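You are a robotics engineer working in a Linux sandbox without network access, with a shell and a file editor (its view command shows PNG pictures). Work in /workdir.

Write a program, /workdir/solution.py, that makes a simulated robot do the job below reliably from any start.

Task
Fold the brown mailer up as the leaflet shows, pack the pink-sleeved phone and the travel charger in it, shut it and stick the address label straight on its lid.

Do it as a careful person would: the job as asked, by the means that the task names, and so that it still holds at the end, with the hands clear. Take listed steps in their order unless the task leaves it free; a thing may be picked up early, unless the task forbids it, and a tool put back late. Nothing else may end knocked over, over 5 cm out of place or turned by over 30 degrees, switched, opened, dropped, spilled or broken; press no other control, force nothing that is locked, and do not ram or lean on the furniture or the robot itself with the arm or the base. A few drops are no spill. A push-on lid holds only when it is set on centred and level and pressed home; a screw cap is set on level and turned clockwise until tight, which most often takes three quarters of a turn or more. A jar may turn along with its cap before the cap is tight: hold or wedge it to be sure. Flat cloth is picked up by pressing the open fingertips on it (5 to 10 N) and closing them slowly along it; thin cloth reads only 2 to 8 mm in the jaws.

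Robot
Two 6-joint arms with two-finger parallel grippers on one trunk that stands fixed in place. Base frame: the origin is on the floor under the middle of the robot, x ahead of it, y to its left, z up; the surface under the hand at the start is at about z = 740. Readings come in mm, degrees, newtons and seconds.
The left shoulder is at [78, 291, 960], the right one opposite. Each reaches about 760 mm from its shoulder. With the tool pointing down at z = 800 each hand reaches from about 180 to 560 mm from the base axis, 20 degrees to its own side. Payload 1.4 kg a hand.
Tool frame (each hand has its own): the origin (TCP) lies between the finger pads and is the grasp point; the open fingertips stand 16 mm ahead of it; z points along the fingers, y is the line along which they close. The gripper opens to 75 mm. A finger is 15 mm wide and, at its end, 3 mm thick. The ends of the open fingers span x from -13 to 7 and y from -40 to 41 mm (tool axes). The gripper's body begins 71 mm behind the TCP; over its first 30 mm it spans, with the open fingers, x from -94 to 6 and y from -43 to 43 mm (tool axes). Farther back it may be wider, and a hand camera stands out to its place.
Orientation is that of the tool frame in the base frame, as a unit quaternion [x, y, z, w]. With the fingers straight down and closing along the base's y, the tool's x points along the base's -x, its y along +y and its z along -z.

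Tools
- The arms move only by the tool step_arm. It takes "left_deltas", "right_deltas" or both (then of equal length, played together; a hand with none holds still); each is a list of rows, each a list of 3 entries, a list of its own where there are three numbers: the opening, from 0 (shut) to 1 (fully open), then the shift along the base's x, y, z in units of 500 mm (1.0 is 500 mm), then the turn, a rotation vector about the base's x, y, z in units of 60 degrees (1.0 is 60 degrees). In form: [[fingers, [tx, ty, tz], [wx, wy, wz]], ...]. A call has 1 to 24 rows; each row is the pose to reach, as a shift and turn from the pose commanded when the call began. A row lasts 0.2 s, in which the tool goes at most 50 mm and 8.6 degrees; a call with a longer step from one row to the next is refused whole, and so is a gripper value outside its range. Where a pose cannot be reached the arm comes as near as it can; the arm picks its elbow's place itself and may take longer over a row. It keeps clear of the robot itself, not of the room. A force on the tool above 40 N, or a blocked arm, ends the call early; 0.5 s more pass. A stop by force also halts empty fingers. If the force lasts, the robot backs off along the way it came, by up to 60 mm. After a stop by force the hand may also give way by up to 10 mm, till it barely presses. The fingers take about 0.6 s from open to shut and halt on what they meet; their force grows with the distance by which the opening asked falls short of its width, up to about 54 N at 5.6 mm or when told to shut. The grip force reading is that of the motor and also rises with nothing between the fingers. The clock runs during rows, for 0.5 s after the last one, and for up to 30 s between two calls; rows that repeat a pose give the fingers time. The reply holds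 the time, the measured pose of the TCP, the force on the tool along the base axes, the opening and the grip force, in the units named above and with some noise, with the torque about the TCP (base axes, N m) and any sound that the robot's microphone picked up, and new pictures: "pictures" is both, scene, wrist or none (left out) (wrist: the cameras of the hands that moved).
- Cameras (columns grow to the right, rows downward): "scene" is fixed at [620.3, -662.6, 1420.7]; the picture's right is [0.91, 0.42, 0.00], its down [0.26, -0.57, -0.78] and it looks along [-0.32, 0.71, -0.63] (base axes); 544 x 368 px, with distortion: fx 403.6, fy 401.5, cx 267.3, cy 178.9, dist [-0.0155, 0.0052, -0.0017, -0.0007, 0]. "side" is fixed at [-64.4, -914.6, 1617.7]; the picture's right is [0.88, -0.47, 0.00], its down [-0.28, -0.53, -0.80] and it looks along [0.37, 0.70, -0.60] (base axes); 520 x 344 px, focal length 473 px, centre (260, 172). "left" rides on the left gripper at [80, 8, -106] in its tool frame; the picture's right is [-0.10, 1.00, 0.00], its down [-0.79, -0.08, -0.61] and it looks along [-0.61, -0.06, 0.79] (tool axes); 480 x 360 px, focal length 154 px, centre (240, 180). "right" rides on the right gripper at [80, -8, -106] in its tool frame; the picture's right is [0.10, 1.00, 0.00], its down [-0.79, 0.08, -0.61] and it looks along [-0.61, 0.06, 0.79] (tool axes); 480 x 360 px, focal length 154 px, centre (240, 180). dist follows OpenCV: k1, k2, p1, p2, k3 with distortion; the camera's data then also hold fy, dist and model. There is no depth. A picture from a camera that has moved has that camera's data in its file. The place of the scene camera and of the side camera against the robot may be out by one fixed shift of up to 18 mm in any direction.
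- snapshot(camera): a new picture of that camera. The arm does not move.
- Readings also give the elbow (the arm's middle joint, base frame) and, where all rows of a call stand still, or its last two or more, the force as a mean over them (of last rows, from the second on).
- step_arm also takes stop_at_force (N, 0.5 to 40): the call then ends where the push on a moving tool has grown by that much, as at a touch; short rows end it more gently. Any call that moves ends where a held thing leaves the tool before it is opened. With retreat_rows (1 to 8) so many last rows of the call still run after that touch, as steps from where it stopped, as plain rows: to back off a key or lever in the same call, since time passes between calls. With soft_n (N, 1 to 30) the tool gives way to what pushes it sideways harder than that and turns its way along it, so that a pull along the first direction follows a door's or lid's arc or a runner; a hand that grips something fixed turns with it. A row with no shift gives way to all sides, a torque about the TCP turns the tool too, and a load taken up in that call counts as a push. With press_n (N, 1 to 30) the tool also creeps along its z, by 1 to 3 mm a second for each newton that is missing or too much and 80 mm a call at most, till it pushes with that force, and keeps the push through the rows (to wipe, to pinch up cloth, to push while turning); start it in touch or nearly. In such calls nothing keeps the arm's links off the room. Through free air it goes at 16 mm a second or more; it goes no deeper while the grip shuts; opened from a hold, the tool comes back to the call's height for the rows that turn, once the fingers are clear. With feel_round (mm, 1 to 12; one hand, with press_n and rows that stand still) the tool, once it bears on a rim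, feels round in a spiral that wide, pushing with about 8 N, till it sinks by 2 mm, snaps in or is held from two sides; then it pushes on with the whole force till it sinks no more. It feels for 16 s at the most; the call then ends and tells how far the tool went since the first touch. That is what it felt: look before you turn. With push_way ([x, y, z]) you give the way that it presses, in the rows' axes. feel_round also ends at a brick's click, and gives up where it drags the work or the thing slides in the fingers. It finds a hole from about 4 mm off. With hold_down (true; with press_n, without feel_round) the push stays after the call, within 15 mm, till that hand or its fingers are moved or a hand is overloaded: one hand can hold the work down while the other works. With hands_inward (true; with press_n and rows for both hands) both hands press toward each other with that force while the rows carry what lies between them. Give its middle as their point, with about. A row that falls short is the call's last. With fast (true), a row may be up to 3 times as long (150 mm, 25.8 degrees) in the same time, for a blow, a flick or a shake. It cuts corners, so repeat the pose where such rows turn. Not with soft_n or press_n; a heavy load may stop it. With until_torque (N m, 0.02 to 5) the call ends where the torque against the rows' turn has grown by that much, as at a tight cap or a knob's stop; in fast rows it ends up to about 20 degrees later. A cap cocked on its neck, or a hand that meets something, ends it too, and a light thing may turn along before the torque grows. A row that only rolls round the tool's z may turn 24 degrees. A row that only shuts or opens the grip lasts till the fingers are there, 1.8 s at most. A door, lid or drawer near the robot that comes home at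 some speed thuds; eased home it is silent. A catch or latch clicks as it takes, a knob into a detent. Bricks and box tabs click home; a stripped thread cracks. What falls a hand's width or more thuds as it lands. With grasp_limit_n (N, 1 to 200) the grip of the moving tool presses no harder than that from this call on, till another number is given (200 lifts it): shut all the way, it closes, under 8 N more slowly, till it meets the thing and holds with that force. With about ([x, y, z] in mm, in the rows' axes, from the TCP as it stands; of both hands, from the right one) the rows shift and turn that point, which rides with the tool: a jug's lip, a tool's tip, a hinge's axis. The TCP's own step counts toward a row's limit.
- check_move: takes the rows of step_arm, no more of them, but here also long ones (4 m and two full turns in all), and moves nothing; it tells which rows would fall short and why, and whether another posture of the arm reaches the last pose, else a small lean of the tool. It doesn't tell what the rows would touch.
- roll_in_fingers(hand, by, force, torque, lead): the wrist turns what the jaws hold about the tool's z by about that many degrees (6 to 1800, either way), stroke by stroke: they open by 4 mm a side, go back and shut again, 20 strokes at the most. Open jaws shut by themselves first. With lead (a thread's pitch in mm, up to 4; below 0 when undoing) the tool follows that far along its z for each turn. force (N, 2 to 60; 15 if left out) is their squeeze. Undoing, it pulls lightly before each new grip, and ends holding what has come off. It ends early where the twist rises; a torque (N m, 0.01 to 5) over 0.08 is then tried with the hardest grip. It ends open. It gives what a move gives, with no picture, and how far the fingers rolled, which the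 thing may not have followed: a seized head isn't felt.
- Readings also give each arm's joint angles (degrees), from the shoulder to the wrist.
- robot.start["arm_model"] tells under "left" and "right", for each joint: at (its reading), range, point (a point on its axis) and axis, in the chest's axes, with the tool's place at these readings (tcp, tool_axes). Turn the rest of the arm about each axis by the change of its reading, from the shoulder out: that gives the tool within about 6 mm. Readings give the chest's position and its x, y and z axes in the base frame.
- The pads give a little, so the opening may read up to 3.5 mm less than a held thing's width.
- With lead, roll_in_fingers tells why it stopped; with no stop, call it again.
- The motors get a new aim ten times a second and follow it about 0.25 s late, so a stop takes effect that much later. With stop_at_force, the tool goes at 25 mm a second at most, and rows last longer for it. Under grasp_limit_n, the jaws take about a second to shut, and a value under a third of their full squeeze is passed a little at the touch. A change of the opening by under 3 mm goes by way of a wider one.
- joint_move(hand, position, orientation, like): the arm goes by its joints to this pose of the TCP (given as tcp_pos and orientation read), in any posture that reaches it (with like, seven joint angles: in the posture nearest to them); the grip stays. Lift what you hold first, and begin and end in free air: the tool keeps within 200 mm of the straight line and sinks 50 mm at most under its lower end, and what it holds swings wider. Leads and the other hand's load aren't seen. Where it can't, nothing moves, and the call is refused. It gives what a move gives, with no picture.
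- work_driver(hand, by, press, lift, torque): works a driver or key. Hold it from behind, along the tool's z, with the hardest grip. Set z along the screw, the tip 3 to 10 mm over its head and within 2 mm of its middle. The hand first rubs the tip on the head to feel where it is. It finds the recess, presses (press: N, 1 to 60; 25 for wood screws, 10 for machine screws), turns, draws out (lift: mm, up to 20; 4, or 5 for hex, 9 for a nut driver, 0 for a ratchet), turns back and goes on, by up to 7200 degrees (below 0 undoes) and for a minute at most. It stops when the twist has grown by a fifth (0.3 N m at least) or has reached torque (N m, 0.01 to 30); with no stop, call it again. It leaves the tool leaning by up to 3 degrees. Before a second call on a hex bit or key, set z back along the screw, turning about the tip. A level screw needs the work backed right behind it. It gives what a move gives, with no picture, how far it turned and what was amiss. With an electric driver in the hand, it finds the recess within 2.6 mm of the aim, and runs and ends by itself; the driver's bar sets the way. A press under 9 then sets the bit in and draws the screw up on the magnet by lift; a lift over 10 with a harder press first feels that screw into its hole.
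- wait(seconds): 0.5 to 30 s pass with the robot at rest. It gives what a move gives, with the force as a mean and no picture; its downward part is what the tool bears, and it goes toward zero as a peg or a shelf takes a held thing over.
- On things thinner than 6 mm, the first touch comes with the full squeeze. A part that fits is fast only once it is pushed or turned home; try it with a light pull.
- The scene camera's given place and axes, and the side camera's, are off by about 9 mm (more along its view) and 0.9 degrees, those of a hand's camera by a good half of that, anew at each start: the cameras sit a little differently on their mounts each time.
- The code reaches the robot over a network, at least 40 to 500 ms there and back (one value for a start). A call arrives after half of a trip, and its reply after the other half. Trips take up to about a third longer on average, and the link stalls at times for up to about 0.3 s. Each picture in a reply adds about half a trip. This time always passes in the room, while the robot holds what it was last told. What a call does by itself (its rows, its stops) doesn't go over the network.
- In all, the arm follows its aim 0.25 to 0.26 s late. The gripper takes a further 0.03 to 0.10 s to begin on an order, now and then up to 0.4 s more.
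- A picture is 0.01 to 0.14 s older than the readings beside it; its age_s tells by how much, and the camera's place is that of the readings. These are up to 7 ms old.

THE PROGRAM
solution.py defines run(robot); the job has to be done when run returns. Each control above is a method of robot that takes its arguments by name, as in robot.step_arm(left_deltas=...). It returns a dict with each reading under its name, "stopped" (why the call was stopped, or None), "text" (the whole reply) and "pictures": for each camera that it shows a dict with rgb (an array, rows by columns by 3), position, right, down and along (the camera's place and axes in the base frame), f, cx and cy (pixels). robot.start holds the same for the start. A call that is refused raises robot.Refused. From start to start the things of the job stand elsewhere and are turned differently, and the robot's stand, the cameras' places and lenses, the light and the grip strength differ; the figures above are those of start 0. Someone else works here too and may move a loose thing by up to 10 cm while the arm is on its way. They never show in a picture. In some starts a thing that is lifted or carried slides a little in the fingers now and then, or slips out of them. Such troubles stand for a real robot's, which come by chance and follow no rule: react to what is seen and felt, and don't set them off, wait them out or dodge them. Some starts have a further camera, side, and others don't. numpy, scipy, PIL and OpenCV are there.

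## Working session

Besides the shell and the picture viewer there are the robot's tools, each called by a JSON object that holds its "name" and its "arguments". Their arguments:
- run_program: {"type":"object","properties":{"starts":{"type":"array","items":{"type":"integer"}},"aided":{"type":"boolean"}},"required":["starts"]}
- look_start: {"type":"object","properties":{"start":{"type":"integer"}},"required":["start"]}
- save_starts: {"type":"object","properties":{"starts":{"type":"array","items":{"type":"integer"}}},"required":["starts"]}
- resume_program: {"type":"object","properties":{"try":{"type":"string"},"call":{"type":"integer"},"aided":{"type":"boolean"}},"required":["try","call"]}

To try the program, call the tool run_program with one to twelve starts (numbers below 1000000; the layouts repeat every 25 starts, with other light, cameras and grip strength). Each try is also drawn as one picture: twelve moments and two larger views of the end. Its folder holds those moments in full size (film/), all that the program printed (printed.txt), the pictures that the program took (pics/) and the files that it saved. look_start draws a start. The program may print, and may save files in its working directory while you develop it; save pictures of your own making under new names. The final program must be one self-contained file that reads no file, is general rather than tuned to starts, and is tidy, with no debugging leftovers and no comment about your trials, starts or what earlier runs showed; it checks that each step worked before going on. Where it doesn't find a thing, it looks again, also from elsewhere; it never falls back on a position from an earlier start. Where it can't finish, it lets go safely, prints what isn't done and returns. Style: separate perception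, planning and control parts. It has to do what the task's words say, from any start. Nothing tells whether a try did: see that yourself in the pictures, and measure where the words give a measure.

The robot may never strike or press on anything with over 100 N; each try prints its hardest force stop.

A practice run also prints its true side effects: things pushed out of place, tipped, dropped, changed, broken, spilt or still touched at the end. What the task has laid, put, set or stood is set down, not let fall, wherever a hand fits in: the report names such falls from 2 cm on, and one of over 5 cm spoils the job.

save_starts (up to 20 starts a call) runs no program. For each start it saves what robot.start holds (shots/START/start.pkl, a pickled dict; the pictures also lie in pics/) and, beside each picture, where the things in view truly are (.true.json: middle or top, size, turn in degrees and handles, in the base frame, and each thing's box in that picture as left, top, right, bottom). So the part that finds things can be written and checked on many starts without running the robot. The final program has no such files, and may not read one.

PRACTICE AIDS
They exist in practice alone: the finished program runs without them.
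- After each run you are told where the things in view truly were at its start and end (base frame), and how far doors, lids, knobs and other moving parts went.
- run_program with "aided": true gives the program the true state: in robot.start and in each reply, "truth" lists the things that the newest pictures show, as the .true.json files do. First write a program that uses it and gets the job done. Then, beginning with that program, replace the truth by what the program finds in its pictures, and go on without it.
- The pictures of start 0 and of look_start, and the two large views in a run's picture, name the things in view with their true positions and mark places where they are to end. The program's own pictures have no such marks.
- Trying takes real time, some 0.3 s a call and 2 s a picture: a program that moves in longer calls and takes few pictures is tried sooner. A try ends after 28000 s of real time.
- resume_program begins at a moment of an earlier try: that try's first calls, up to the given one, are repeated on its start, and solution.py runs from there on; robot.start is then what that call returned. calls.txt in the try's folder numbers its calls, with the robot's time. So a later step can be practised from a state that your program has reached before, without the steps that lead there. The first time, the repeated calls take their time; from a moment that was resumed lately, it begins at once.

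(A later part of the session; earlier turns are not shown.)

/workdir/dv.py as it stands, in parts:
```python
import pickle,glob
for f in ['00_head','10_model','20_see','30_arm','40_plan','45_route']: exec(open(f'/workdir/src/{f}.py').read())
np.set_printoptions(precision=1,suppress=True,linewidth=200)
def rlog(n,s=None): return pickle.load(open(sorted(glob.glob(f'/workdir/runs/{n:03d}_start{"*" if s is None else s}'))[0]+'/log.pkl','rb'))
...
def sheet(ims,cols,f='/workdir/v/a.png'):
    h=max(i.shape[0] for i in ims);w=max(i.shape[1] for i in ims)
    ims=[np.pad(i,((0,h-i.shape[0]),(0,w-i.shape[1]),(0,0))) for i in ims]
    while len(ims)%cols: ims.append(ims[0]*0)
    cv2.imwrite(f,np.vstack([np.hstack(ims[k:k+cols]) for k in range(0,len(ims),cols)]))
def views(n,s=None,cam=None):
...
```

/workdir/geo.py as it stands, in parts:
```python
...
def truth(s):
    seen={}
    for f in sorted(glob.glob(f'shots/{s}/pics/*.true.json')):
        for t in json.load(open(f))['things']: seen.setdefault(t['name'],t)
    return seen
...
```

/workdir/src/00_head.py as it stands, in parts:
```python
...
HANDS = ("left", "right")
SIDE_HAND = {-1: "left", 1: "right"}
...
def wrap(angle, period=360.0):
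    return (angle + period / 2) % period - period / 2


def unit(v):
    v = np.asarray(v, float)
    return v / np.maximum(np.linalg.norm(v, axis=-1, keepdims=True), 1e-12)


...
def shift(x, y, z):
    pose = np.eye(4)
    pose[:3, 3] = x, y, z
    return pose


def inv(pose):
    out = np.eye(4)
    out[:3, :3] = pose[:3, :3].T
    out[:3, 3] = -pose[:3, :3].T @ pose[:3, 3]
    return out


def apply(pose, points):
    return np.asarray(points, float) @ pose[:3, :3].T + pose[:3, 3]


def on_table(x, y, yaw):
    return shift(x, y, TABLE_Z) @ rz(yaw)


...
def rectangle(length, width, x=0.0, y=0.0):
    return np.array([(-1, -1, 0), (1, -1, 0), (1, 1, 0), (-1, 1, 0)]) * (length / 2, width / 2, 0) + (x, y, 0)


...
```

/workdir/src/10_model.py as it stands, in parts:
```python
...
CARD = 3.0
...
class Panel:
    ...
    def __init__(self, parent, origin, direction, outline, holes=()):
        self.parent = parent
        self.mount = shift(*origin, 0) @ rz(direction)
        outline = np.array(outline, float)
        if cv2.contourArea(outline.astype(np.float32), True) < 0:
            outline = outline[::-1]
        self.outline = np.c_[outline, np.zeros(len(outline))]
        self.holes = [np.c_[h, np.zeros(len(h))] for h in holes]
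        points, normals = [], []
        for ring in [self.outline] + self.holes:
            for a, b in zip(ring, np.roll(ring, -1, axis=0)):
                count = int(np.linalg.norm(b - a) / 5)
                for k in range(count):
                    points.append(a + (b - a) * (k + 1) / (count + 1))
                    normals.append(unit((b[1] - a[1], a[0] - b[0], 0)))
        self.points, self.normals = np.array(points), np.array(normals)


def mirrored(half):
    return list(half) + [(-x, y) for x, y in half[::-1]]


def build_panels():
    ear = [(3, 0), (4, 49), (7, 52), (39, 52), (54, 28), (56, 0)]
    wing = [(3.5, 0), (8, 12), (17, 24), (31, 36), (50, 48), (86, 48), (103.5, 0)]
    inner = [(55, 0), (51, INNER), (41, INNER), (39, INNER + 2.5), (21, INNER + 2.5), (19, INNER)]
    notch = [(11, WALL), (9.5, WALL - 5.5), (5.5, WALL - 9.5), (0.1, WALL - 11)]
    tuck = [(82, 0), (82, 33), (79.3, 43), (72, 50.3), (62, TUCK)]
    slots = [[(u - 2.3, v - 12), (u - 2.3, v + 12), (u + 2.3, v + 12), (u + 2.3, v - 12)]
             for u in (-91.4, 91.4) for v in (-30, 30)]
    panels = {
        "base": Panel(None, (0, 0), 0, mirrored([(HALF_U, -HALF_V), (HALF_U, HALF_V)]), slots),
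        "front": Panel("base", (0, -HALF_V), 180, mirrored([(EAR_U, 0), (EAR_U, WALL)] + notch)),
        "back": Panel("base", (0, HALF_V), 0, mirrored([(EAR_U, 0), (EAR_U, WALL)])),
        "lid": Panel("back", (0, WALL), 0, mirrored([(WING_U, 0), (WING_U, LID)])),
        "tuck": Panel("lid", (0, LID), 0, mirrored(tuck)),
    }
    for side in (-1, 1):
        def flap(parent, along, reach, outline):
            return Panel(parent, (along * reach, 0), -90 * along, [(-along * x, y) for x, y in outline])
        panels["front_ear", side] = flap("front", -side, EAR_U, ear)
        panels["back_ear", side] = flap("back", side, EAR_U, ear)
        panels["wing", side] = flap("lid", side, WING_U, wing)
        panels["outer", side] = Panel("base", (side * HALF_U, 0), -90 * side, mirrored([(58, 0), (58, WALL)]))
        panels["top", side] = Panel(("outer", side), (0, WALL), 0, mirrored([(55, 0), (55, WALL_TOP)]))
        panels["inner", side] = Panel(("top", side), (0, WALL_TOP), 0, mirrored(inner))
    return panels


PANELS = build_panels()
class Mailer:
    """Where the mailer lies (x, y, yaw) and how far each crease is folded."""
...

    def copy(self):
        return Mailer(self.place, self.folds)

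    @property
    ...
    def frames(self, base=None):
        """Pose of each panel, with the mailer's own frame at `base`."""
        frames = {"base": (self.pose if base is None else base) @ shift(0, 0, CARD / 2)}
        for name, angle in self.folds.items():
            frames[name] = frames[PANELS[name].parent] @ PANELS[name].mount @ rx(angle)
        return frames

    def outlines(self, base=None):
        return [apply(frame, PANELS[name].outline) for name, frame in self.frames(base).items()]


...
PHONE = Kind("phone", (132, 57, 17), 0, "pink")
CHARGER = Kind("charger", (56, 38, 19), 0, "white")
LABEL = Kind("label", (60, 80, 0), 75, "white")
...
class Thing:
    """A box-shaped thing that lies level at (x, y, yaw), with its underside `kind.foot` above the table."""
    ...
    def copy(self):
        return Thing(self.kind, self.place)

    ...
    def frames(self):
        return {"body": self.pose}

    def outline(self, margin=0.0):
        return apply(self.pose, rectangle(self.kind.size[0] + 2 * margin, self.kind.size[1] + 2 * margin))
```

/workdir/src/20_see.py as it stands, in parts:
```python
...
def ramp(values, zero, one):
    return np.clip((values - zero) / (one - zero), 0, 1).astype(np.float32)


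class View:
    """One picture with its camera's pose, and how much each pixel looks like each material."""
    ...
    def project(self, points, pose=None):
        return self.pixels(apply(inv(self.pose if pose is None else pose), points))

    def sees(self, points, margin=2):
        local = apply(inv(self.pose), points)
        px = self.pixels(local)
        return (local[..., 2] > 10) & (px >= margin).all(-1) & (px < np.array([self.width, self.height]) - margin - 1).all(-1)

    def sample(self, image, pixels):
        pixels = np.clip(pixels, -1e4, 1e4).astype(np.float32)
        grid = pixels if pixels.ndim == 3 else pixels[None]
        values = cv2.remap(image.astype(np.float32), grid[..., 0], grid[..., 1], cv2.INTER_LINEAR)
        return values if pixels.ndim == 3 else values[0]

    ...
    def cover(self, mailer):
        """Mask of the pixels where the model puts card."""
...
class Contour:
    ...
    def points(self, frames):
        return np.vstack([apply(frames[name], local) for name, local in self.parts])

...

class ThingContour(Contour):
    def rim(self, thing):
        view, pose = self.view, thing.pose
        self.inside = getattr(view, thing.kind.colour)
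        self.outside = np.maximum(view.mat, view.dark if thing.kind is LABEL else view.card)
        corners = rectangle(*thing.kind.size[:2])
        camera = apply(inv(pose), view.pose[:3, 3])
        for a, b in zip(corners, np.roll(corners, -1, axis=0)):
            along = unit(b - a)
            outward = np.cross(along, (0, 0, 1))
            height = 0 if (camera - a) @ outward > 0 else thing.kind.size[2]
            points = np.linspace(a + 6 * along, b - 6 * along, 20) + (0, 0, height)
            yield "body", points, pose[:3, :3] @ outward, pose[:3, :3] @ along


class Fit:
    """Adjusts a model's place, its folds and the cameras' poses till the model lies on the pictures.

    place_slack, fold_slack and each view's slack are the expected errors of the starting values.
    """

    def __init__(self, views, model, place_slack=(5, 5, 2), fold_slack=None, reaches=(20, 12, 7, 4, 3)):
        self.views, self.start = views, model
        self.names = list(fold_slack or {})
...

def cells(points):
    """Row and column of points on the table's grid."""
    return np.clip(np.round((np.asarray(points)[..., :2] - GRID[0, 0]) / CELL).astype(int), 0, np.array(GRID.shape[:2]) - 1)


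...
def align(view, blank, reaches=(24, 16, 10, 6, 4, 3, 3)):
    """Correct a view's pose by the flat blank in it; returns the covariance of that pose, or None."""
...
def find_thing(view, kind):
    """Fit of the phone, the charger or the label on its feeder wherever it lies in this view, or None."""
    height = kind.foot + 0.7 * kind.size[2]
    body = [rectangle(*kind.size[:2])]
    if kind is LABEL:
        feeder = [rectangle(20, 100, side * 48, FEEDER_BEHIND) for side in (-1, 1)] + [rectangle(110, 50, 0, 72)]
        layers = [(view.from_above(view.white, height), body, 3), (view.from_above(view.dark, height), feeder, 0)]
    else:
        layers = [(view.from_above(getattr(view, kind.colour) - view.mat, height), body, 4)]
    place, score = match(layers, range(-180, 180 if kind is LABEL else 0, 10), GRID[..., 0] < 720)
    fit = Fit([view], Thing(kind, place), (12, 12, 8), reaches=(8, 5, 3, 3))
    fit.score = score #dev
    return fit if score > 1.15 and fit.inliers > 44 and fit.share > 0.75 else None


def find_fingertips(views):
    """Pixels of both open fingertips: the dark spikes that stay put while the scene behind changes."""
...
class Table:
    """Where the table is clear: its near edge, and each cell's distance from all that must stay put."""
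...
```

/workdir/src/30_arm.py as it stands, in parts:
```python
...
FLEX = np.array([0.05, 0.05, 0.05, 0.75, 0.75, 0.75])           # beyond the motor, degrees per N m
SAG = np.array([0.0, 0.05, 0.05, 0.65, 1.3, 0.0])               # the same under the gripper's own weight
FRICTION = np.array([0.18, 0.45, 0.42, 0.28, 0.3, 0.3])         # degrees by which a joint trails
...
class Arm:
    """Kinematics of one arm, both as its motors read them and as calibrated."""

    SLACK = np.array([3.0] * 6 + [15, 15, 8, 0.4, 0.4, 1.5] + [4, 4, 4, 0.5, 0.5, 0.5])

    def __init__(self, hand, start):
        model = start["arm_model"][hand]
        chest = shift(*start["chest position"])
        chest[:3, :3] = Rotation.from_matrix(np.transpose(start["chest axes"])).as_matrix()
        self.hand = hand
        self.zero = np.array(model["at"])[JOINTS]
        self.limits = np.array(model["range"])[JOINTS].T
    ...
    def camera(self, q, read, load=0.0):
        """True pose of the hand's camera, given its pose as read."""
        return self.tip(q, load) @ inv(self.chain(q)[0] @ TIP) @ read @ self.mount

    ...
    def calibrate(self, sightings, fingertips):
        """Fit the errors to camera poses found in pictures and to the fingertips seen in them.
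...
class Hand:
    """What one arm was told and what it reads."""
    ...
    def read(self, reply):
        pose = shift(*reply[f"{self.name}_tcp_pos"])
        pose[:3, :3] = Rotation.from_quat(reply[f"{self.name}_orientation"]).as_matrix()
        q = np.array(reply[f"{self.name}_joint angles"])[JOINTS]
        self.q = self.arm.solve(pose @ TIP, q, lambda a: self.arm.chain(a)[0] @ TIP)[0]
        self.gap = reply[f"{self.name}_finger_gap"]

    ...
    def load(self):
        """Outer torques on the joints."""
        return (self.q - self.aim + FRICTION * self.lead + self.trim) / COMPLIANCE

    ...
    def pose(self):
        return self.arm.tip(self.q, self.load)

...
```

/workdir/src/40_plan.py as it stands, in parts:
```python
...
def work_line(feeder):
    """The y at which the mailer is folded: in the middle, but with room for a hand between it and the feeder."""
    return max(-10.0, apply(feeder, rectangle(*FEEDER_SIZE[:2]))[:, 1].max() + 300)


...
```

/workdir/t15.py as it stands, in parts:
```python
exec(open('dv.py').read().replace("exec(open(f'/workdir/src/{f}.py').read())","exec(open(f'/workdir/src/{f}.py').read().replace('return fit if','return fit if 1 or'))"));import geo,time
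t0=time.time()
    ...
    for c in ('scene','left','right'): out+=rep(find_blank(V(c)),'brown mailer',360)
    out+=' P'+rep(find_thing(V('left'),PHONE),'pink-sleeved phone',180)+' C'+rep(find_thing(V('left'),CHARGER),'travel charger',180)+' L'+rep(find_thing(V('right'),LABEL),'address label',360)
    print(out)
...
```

```bash
cd /workdir && sed -i 's/^SAG = np.array(\[0.0, 0.05, 0.05, 0.65, 1.3, 0.0\]) /SAG = np.array([0.0, 0.13, 0.05, 0.9, 0.85, 0.0]) /; s/\[15, 15, 8, 0.4, 0.4, 1.5\] + \[4, 4, 4, 0.5, 0.5, 0.5\]/[20, 20, 6, 0.4, 1.2, 1.5] + [5, 5, 6, 0.5, 0.4, 0.4]/' src/30_arm.py && grep -n "^SAG\|SLACK =" src/30_arm.py && cat >> dv.py <<'E'
def calibrated(n,s,count=9):
    "views of a run with poses calibrated against the true blank"
    L=rlog(n,s);st=L[0]['o'];b=[t for t in st['truth'] if t['name']=='brown mailer'][0];M=Mailer((*b['centre'][:2],b['yaw']));out=[]
    for h in HANDS:
        H=Hand(h,st);S=[];Vs=list(views(n,s,h))
        for k,V,o in Vs:
            H.read(o);V.read,V.q=V.pose,H.q;V.pose=H.arm.camera(H.q,V.read)
            if len(S)<count:
                c=align(V,M)
                if c is not None: S.append((V.q,V.read,V,c))
        H.arm.calibrate(S,find_fingertips([x[2] for x in S]))
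        for k,V,o in Vs: V.pose=H.arm.camera(V.q,V.read);V.slack=np.array([1.2]*3+[.3]*3);out.append((k,V,o))
    return M,sorted(out,key=lambda x:x[0])
E
cat > t16.py <<'E'
exec(open('dv.py').read().replace("exec(open(f'/workdir/src/{f}.py').read())","exec(open(f'/workdir/src/{f}.py').read().replace('return fit if','return fit if 1 or'))"));import geo
ims=[]
for s in (0,12):
    M,Vs=calibrated(70,s);t=geo.truth(s)['travel charger']
    for n,V,o in Vs:
        if V.name=='left' and n>36:
            f=find_thing(V,CHARGER);print(s,n,f.model.place-(*t['centre'][:2],t['yaw']),round(f.score,2),f.inliers,round(f.share,2))
            if f.score>1.2 and len(ims)<10:
                k=8;c=f.contours[0];x,y=np.int32(V.project(f.model.pose[:3,3]))-25;I=cv2.resize(np.pad(V.rgb,((0,50),(0,50),(0,0)))[y:y+50,x:x+50,::-1],None,fx=k,fy=k,interpolation=cv2.INTER_CUBIC)
                for p in V.project(c.points(f.model.frames())): cv2.circle(I,tuple(np.int32((p-(x,y)+.5)*k).tolist()),2,(255,0,0),-1)
                for p in c.edges[c.found]: cv2.circle(I,tuple(np.int32((p-(x,y)+.5)*k).tolist()),2,(0,0,255),-1)
                ims.append(I)
sheet(ims[:1]+ims[2:3]+ims[-3:],5)
E
python3 t16.py
```

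```text
8:SAG = np.array([0.0, 0.13, 0.05, 0.9, 0.85, 0.0])               # the same under the gripper's own weight
45:    SLACK = np.array([3.0] * 6 + [20, 20, 6, 0.4, 1.2, 1.5] + [5, 5, 6, 0.5, 0.4, 0.4])
0 38 [ 157.   404.2 -228. ] 0.81 20 0.95
0 40 [  93.  133. -158.] 0.81 0 0.0
0 44 [  93.  133. -158.] 0.81 0 0.0
0 46 [ 173.   405.6 -228.1] 0.81 20 1.0
0 48 [  -0.8   -1.6 -179.6] 1.68 60 0.75
0 50 [  93.  133. -158.] 0.81 0 0.0
0 52 [ 177.1  405.8 -228.6] 0.82 20 1.0
0 54 [  -1.1   -1.2 -179.1] 1.69 60 0.75
0 56 [ 345.2  403.7 -228.8] 0.77 20 1.0
12 38 [   6.2   -4.  -179.4] 1.47 59 0.74
12 40 [   6.2   -3.7 -179.7] 1.48 59 0.74
12 44 [   6.3   -3.7 -179.6] 1.48 58 0.72
12 46 [  -1.2   -0.4 -179.6] 1.47 40 0.5
12 48 [  -1.4    0.1 -179. ] 1.36 58 0.74
12 50 [  -0.7   -0.  -180.3] 1.08 50 1.0
```

View /workdir/v/a.png

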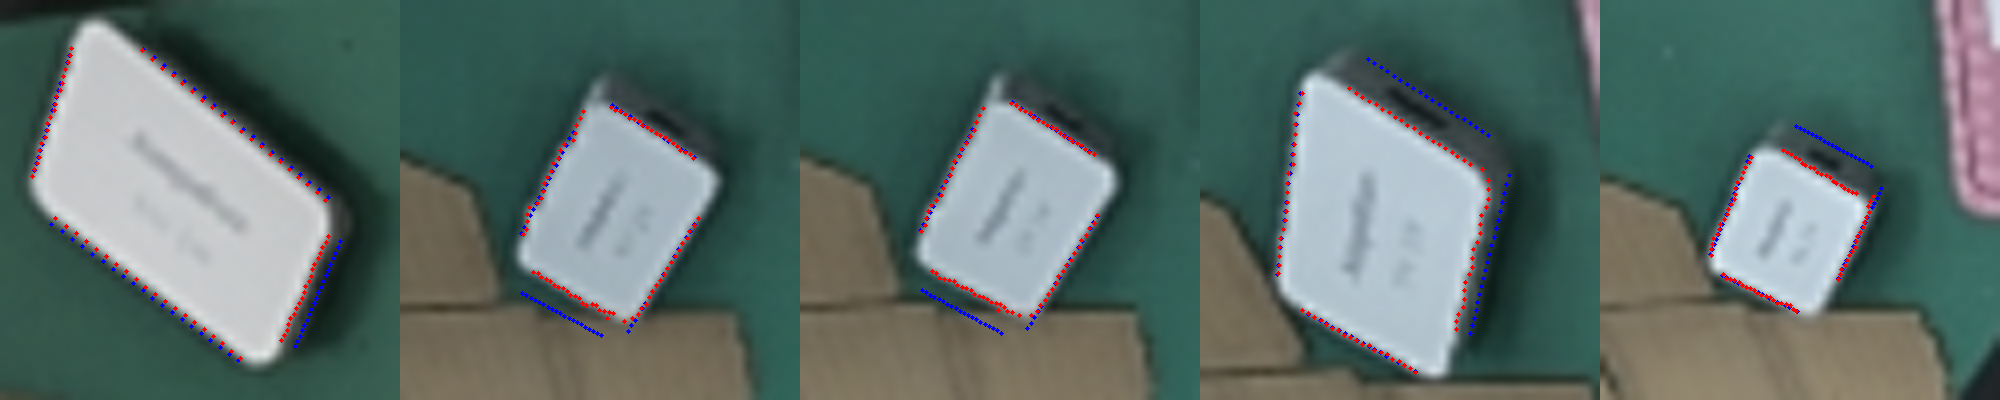

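```bash
cd /workdir && python3 - <<'E'
s=open('src/20_see.py').read()
a=s.index('class ThingContour');b=s.index('class Fit:')
s=s[:a]+'''class ThingContour(Contour):
    """The rim of a thing's top face, which is brighter than its sides."""

    def rim(self, thing):
        view, pose = self.view, thing.pose
        length, width, height = thing.kind.size
        corners = rectangle(length, width) + (0, 0, height)
        within = apply(pose, np.linspace(corners, np.roll(corners, -1, axis=0), 10).reshape(-1, 3) * (0.7, 0.7, 1))
        level = np.percentile(view.sample(view.red, view.project(within)), 65)
        bright = ramp(cv2.GaussianBlur(view.red, (0, 0), 0.8), 0.66 * level, 0.8 * level + 1)
        self.inside, self.outside = bright * getattr(view, thing.kind.colour), np.maximum(1 - bright, view.card)
        for a, b in zip(corners, np.roll(corners, -1, axis=0)):
            along = pose[:3, :3] @ unit(b - a)
            yield "body", np.linspace(a + 7 * unit(b - a), b - 7 * unit(b - a), 20), np.cross(along, (0, 0, 1)), along


'''+s[b:]
s=s.replace("height = kind.foot + 0.7 * kind.size[2]","height = kind.foot + kind.size[2]")
s=s.replace("return fit if score > 1.15 and fit.inliers > 44 and fit.share > 0.75 else None","return fit if score > 1.1 and fit.inliers > 50 else None")
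open('src/20_see.py','w').write(s)
E
cat > t16.py <<'E'
exec(open('dv.py').read().replace("exec(open(f'/workdir/src/{f}.py').read())","exec(open(f'/workdir/src/{f}.py').read().replace('return fit if','return fit if 1 or'))"));import geo
for s in (0,7,11,12):
    M,Vs=calibrated(70,s);T=geo.truth(s)
    for kind,nm,h in ((CHARGER,'travel charger','left'),(PHONE,'pink-sleeved phone','left'),(LABEL,'address label','right')):
        t=T[nm];out=f'{s} {kind.name}'
        for n,V,o in [v for v in Vs if v[1].name==h][::2]:
            f=find_thing(V,kind);d=f.model.place-(*t['centre'][:2],t['yaw']);out+=' |%.0f %.1f %.1f n%d'%(np.hypot(*d[:2]),wrap(d[2],180),f.score,f.inliers)
        print(out)
E
python3 t16.py
```

```text
0 charger |170 82.4 0.8 n2 |544 36.7 0.8 n37 |529 40.2 0.8 n59 |504 -47.5 0.7 n32 |166 -48.0 0.8 n1 |158 -48.1 0.8 n2 |2 0.1 1.7 n80 |429 -48.4 0.8 n20 |511 -48.3 0.8 n20
0 phone |1 0.1 1.6 n80 |693 49.1 0.5 n6 |687 -30.2 0.6 n5 |672 -20.9 0.6 n1 |1 0.1 1.6 n80 |1 0.1 1.6 n80 |2 0.2 1.6 n80 |269 -51.0 0.5 n0 |279 -51.0 0.5 n0
0 label |3 0.1 1.5 n50 |490 -73.2 0.9 n27 |1037 -4.8 1.1 n3 |372 -78.3 1.0 n28 |3 0.6 1.6 n56 |2 -0.1 1.6 n56 |3 -0.7 1.7 n78
7 charger |1 2.0 1.8 n80 |94 45.7 0.8 n4 |95 26.2 0.9 n2 |293 -84.1 0.8 n21 |1 1.1 1.8 n80 |1 1.0 1.8 n80
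7 phone |1 -0.5 1.5 n80 |531 -72.3 0.6 n12 |1 -0.5 1.3 n71 |1 -0.7 1.3 n80 |2 -0.3 1.5 n80 |2 -0.4 1.5 n80
7 label |2 0.1 0.9 n28 |465 -20.8 0.6 n31 |434 66.5 1.2 n41 |435 54.2 0.8 n21 |558 41.0 1.0 n0 |540 80.1 1.0 n36 |2 0.1 1.1 n36 |457 65.9 0.6 n27
11 charger |1 -1.0 1.7 n80 |555 -4.0 0.6 n0 |542 -14.0 0.6 n0 |520 -74.0 0.7 n1 |3 -1.4 1.7 n80
11 phone |2 -0.3 1.5 n80 |771 -81.7 0.6 n16 |758 -82.2 0.5 n12 |739 -82.0 0.6 n17 |2 -0.2 1.5 n80
11 label |4 -0.6 1.6 n80 |253 -7.5 1.0 n18 |293 -33.4 1.1 n3 |112 -40.5 1.1 n16 |4 -0.9 1.6 n80
12 charger |1 0.9 1.4 n80 |1 0.2 1.6 n80 |1 0.3 1.5 n80 |0 0.0 1.3 n75 |2 0.6 1.5 n80 |2 1.1 1.5 n80 |2 0.3 1.4 n80
12 phone |1 0.0 1.6 n80 |707 -18.7 0.6 n11 |157 12.0 0.5 n0 |683 -8.3 0.6 n8 |1 -0.2 1.6 n80 |1 -0.2 1.6 n80 |1 0.0 1.6 n80
12 label |6 -0.8 1.6 n80 |469 -17.6 1.0 n6 |461 -66.1 1.2 n36 |510 -60.7 1.0 n21 |6 -0.9 1.6 n80 |6 -0.8 1.6 n80 |5 -0.5 1.6 n79
```

```bash
cd /workdir && cat > t19.py <<'E'
exec(open('dv.py').read());import geo
ims=[];out={}
for s in range(25):
    st=geo.load(s);T=geo.truth(s);b=T['brown mailer'];M=Mailer((*b['centre'][:2],b['yaw']));Vs=[]
    for c,p in st['pictures'].items():
        V=View(c,p)
        if c in HANDS: V.pivot=np.array(st[c+'_tcp_pos'])
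        if align(V,M) is not None: Vs.append(V)
    goods={k:Thing(k,(*T[n]['centre'][:2],T[n]['yaw'])) for k,n in ((PHONE,'pink-sleeved phone'),(CHARGER,'travel charger'),(LABEL,'address label'))}
    tb=Table(Vs,M,[goods[PHONE],goods[CHARGER]]);F=on_table(*goods[LABEL].place)@shift(0,43,0)
    print(s,'e%.0f y%.0f'%(tb.edge,work_line(F)),end='; ');out[s]=(tb.edge,tb.room,M.place,{k.name:v.place for k,v in goods.items()})
    I=np.dstack([np.uint8(np.minimum(tb.room*3,160)+60*(tb.room>0))]*3)
    for o in M.outlines()+[g.outline() for g in goods.values()]: cv2.polylines(I,[cells(o)[:,::-1].astype(np.int32)],True,(0,0,255))
    I[cells((tb.edge,0))[0]]=(255,0,0);ims.append(I[:170,30:-30][::-1,::-1])
sheet(ims,5);pickle.dump(out,open('maps.pkl','wb'))
E
python3 t19.py
```

```text
0 e180 y42; 1 e228 y-10; 2 e232 y13; 3 e280 y29; 4 e328 y-10; 5 e332 y110; 6 e280 y-10; 7 e180 y110; 8 e328 y33; 9 e228 y47; 10 e228 y-10; 11 e328 y170; 12 e228 y-10; 13 e232 y86; 14 e228 y-10; 15 e280 y86; 16 e280 y38; 17 e280 y87; 18 e232 y-10; 19 e184 y6; 20 e332 y-10; 21 e232 y-10; 22 e180 y10; 23 e180 y74; 24 e232 y-10; 
```

View /workdir/v/a.png

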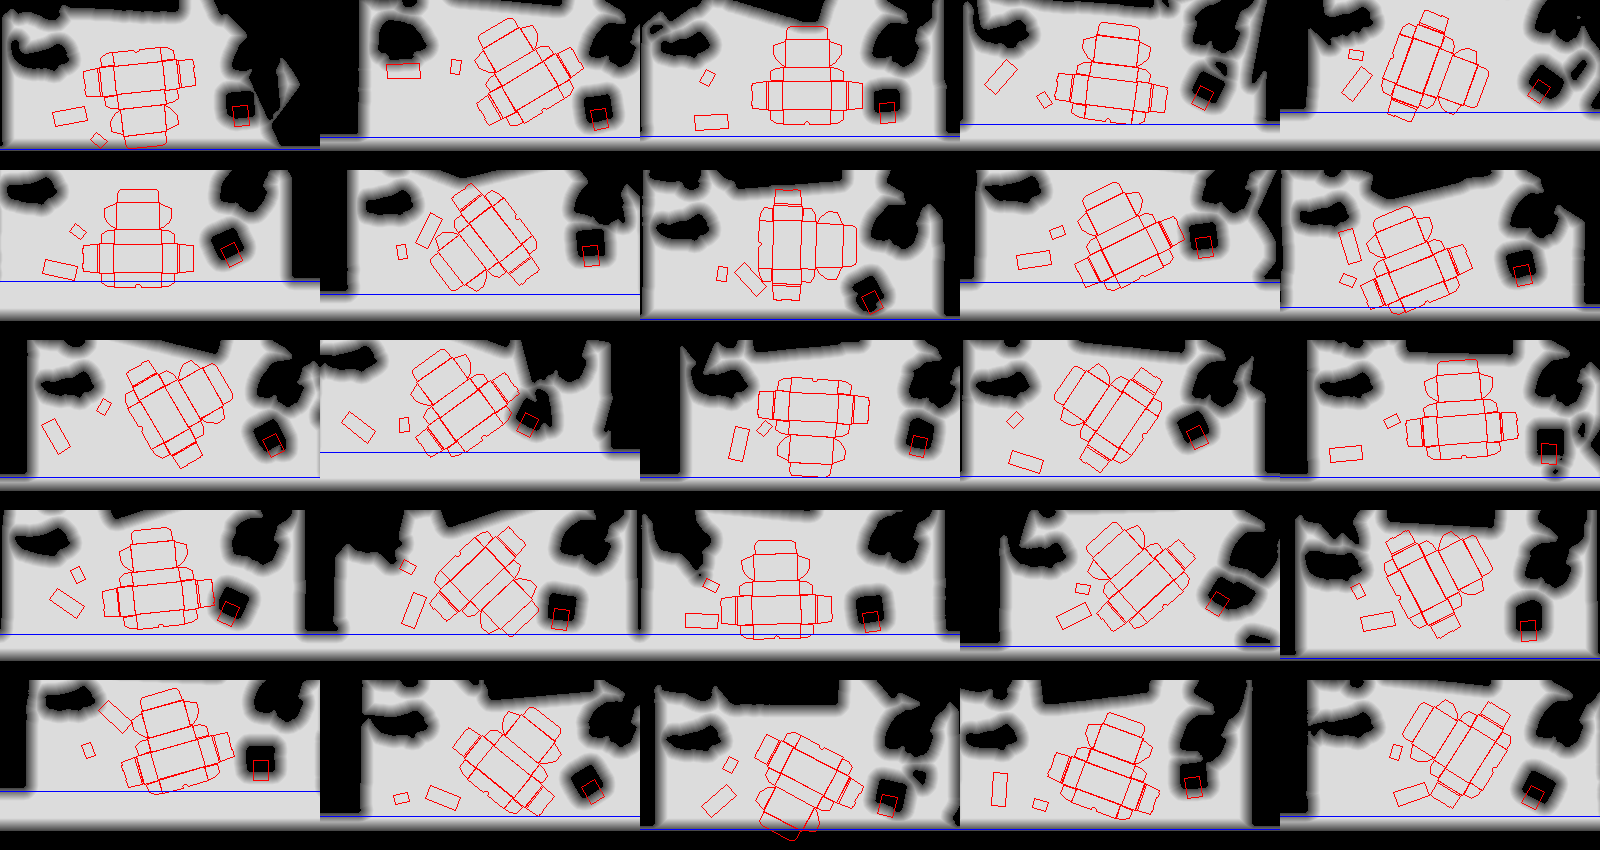

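```bash
cd /workdir
cat > t20.py <<'E'
exec(open('dv.py').read())
ims=[]
for n,k in ((43,-1),(46,-1),(48,-1),(48,-2),(58,-1),(62,-1),(63,-3),(66,-1)):
    k_,V,o=[v for v in views(n) if v[1].name in HANDS][k]
    ims.append(cv2.resize(np.ascontiguousarray((255*(V.rgb[::-1,::-1,::-1]/255.)**.75).astype(np.uint8)[60:330,40:440]),None,fx=1.15,fy=1.15,interpolation=cv2.INTER_CUBIC))
sheet(ims,4)
E
python3 t20.py
```

```text
(no output)
```

View /workdir/v/a.png

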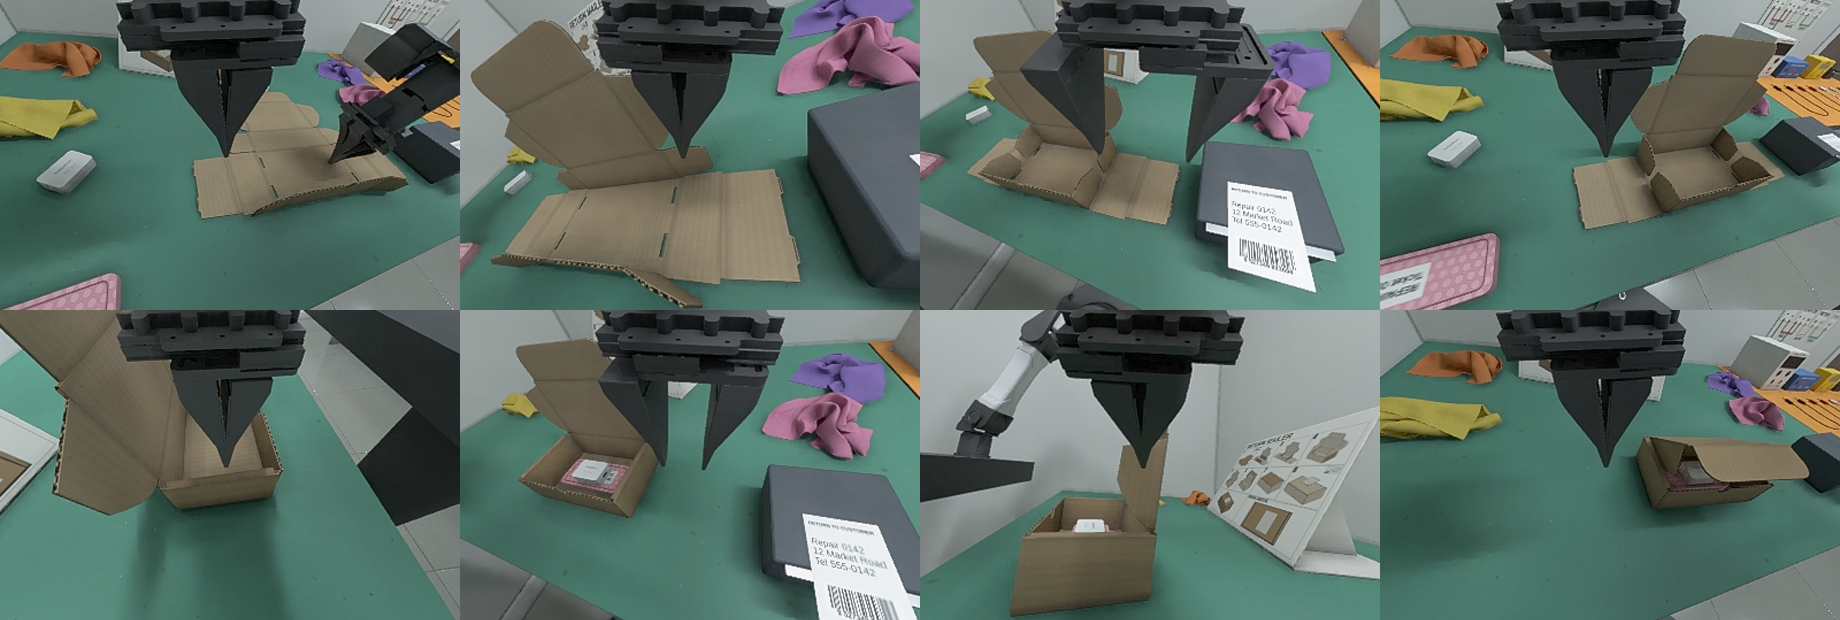

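```bash
cd /workdir && python3 - <<'E'
s=open('src/10_model.py').read()
s=s.replace('''        self.holes = [np.c_[h''','''        self.hull = cv2.convexHull(outline.astype(np.float32))[:, 0].astype(float)
        self.holes = [np.c_[h''')
s=s.replace('''        self.points, self.normals = np.array(points), np.array(normals)
''','''        self.points, self.normals = np.array(points), np.array(normals)

    def covers(self, points):
        edges, rays = np.roll(self.hull, -1, axis=0) - self.hull, points[:, None, :2] - self.hull
        return (edges[:, 0] * rays[..., 1] > edges[:, 1] * rays[..., 0]).all(1)
''')
s=s.replace('''    def copy(self):
        return Mailer(self.place, self.folds)
''','''    def copy(self, folds=None):
        return Mailer(self.place, {**self.folds, **(folds or {})})
''')
open('src/10_model.py','w').write(s)
s=open('src/20_see.py').read()
s=s.replace('''def cells(points):''','''def hidden(eye, points, frames):
    """Which of the points lie behind a panel."""
    behind = np.zeros(len(points), bool)
    for name, frame in frames.items():
        a, b = apply(inv(frame), eye), apply(inv(frame), points)
        crossing = (a[2] * b[:, 2] < 0) & (np.abs(b[:, 2]) > CARD / 2)
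        behind[crossing] |= PANELS[name].covers(a + (b[crossing] - a) * (a[2] / (a[2] - b[crossing, 2:])))
    return behind


def likeness(view, mailer):
    """How well the picture shows the mailer so folded: its edges where they belong, and card nowhere else."""
    frames, eye = mailer.frames(), view.pose[:3, 3]
    points, along = [], []
    for name, frame in frames.items():
        free = PANELS[name].points[:, 1] > 0.1
        points.append(apply(frame, PANELS[name].points[free]))
        along.append(np.cross(frame[:3, 2], PANELS[name].normals[free] @ frame[:3, :3].T))
    points, along = np.vstack(points), np.vstack(along)
    keep = view.sees(points, 4) & ~hidden(eye, points, frames)
    if not keep.any():
        return 0.0
    px = view.project(points[keep])
    tangent = view.project(points[keep] + along[keep]) - px
    scale = np.linalg.norm(points[keep] - eye, axis=1) / view.focal[0]
    line = px[:, None] + np.arange(-2, 2.1, 1)[:, None] * (unit(tangent)[:, None, ::-1] * (1, -1))
    shade = np.log(view.sample(view.red, line) + 8)
    edges = ramp(np.abs(shade[:, 2:] - shade[:, :-2]).max(1), 0.04, 0.2) - 0.45
    edges *= view.sample(view.card, line).max(1) * np.minimum(np.linalg.norm(tangent, axis=1) * scale, 1)
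    area = np.sum(view.cover(mailer) * (view.card - view.backdrop))
    return float(edges.sum() + area * np.median(scale) ** 2 / 120)


def read_fold(views, mailer, choices):
    """The mailer with that one of these sets of folds which fits the pictures best."""
    return max((mailer.copy(folds) for folds in choices), key=lambda trial: sum(likeness(view, trial) for view in views))


def cells(points):''')
open('src/20_see.py','w').write(s)
E
cat >> dv.py <<'E'
NAMES={'front':'front wall','back':'back wall','lid':'lid','tuck':'tuck flap'}
for sd,w in SIDE_HAND.items(): NAMES.update({('front_ear',sd):w+' front ear',('back_ear',sd):w+' back ear',('wing',sd):w+' lid wing',('outer',sd):w+' outer wall',('top',sd):w+' wall top',('inner',sd):w+' inner wall'})
def true_mailer(T):
    b=T['brown mailer'];return Mailer((*b['centre'][:2],b['yaw']),{k:T.get('brown mailer '+n,{}).get('now',0) for k,n in NAMES.items()})
E
cat > t21.py <<'E'
exec(open('dv.py').read())
L=rlog(14);st=L[0]['o'];M=true_mailer({t['name']:t for t in st['truth']});Hs={}
for h in HANDS:
    H=Hs[h]=Hand(h,st);S=[]
    for k,V,o in views(14,None,h):
        H.read(o);V.read,V.q=V.pose,H.q;V.pose=H.arm.camera(H.q,V.read);c=align(V,M)
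        if c is not None: S.append((V.q,V.read,V,c))
    H.arm.calibrate(S,find_fingertips([x[2] for x in S]))
D=[];T={}
for n in (43,46,48,56,58,61,62,63,64,66,67):
    for e in rlog(n):
        o=e['o']
        if 'left_tcp_pos' in o: last=o
        for t in o.get('truth') or []: T[t['name']]=t
        if e['f']=='snapshot':
            for c,p in o['pictures'].items():
                if c in HANDS and e['tag'] in('rest','end','carried','flat'):
                    H=Hs[c];H.read(last);m=true_mailer(T);pose=H.arm.camera(H.q,View(c,p).pose)
                    D.append((n,e['n'],c,p,pose,H.arm.tip(H.q)[:3,3],m.place,m.folds))
pickle.dump(D,open('folded.pkl','wb'));print(len(D))
E
python3 t21.py
cat > t22.py <<'E'
exec(open('dv.py').read());import time
nm=lambda n:n if isinstance(n,str) else n[0].replace('_ear','E')[::1]+'LR'[n[1]>0]
rng=np.random.default_rng(0)
for n,k,c,p,pose,tip,place,folds in pickle.load(open('folded.pkl','rb')):
    M=Mailer(place,folds);loc=apply(inv(M.pose),tip)
    if loc[2]<110: continue
    V=View(c,p);V.pose=pose;V.pivot=tip;V.slack=np.array([1.2]*3+[.3]*3)
    act=[f for f,a in folds.items() if abs(a)>3 and f[0] not in('top','inner','outer')]
    G=M.copy({f:folds[f]+rng.normal()*4 for f in act});G.place+=rng.normal(size=3)*(5,5,2);t0=time.time()
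    f=Fit([V],G,(8,8,3),{a:6 for a in act},reaches=(14,8,5,3,3));out='%d/%d %s%s d%s n%d %.2f %.2f|'%(n,k,c[0],np.int32(loc),f.model.place-place,f.inliers,f.share,f.found);t1=time.time()
    for a in ('front','back','lid','tuck')+tuple((e,s) for e in('front_ear','back_ear','wing') for s in(-1,1)):
        if isinstance(a,tuple) and (a[1]!=(1 if c=='right' else -1) or (a[0]!='wing' and folds['outer',a[1]]>20)) or (a in('lid','tuck') or a[0]=='wing') and n<63: continue
        r=read_fold([V],f.model,[{a:x} for x in range(-24,125,4)]).folds[a];out+=' %s %.0f/%.0f'%(nm(a),r,folds[a])
    print(out)
print(t1-t0,time.time()-t1)
E
python3 t22.py
```

```text
30
43/69 l[-34 -80 131] d[-0.9  1.9 -0.3] n191 0.94 0.75| front 84/84 back 0/0 frontEL 0/-6 backEL 68/0
46/131 l[-211  -41  150] d[-0.4 -2.3 -0.3] n247 0.87 0.69| front 84/85 back 84/85 frontEL -16/-10 backEL -4/-3
48/185 l[-210  -39  149] d[ 1.7 -0.2  0.2] n255 0.89 0.71| front 84/86 back 88/86 frontEL 84/88 backEL 88/90
48/186 r[210 -43 148] d[ 0.5  2.5 -0.1] n271 0.92 0.77| front 84/86 back 88/86 frontER 92/91 backER 84/90
61/287 r[211 -42 149] d[ 4.1  1.5 -0.2] n291 0.90 0.80| front 88/90 back 84/85
62/346 r[212 -46 149] d[ 2.8  4.  -0.5] n243 0.90 0.69| front 92/89 back 84/85
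63/360 r[132  28 126] d[ 0.6 -0.7 -2.1] n190 0.89 0.71| front 88/89 back 20/86 lid -4/0 tuck -12/4 wingR 20/92
63/376 l[-134   33  127] d[-1.5  1.4 -0.3] n121 0.92 0.43| front 88/89 back 84/86 lid 0/1 tuck -24/4 wingL 24/92
63/382 l[-210  -35  149] d[-0.5 -1.4 -0.5] n249 0.91 0.71| front 92/89 back 84/86 lid 0/-1 tuck 32/33 wingL 100/92
64/406 r[206 -57 150] d[ 2.5  1.2 -0.7] n314 0.97 0.97| front 84/89 back 92/91 lid 52/53 tuck 28/30 wingR 100/92
64/407 l[-212  -36  149] d[ 2.2 -0.3  0.2] n270 0.98 0.84| front 76/89 back 92/91 lid 52/53 tuck 24/30 wingL 100/92
66/398 r[211 -24 150] d[ 1.7  1.5 -0.6] n287 0.95 0.95| front 84/89 back 92/91 lid 52/64 tuck 48/47 wingR 100/92
66/399 l[-205  -80  150] d[0.6 1.6 0.3] n283 0.93 0.83| front 92/89 back 92/91 lid 52/51 tuck 44/47 wingL 92/92
67/400 r[210 -45 150] d[ 3.5  3.2 -1.2] n326 0.94 0.94| front 88/89 back 92/90 lid 88/92 tuck 100/88 wingR 76/92
67/401 l[-211  -32  149] d[ 1.3  0.4 -0.8] n287 0.86 0.81| front 92/89 back 92/90 lid 88/92 tuck 104/88 wingL 124/93
0.1329360008239746 1.6880872249603271
```

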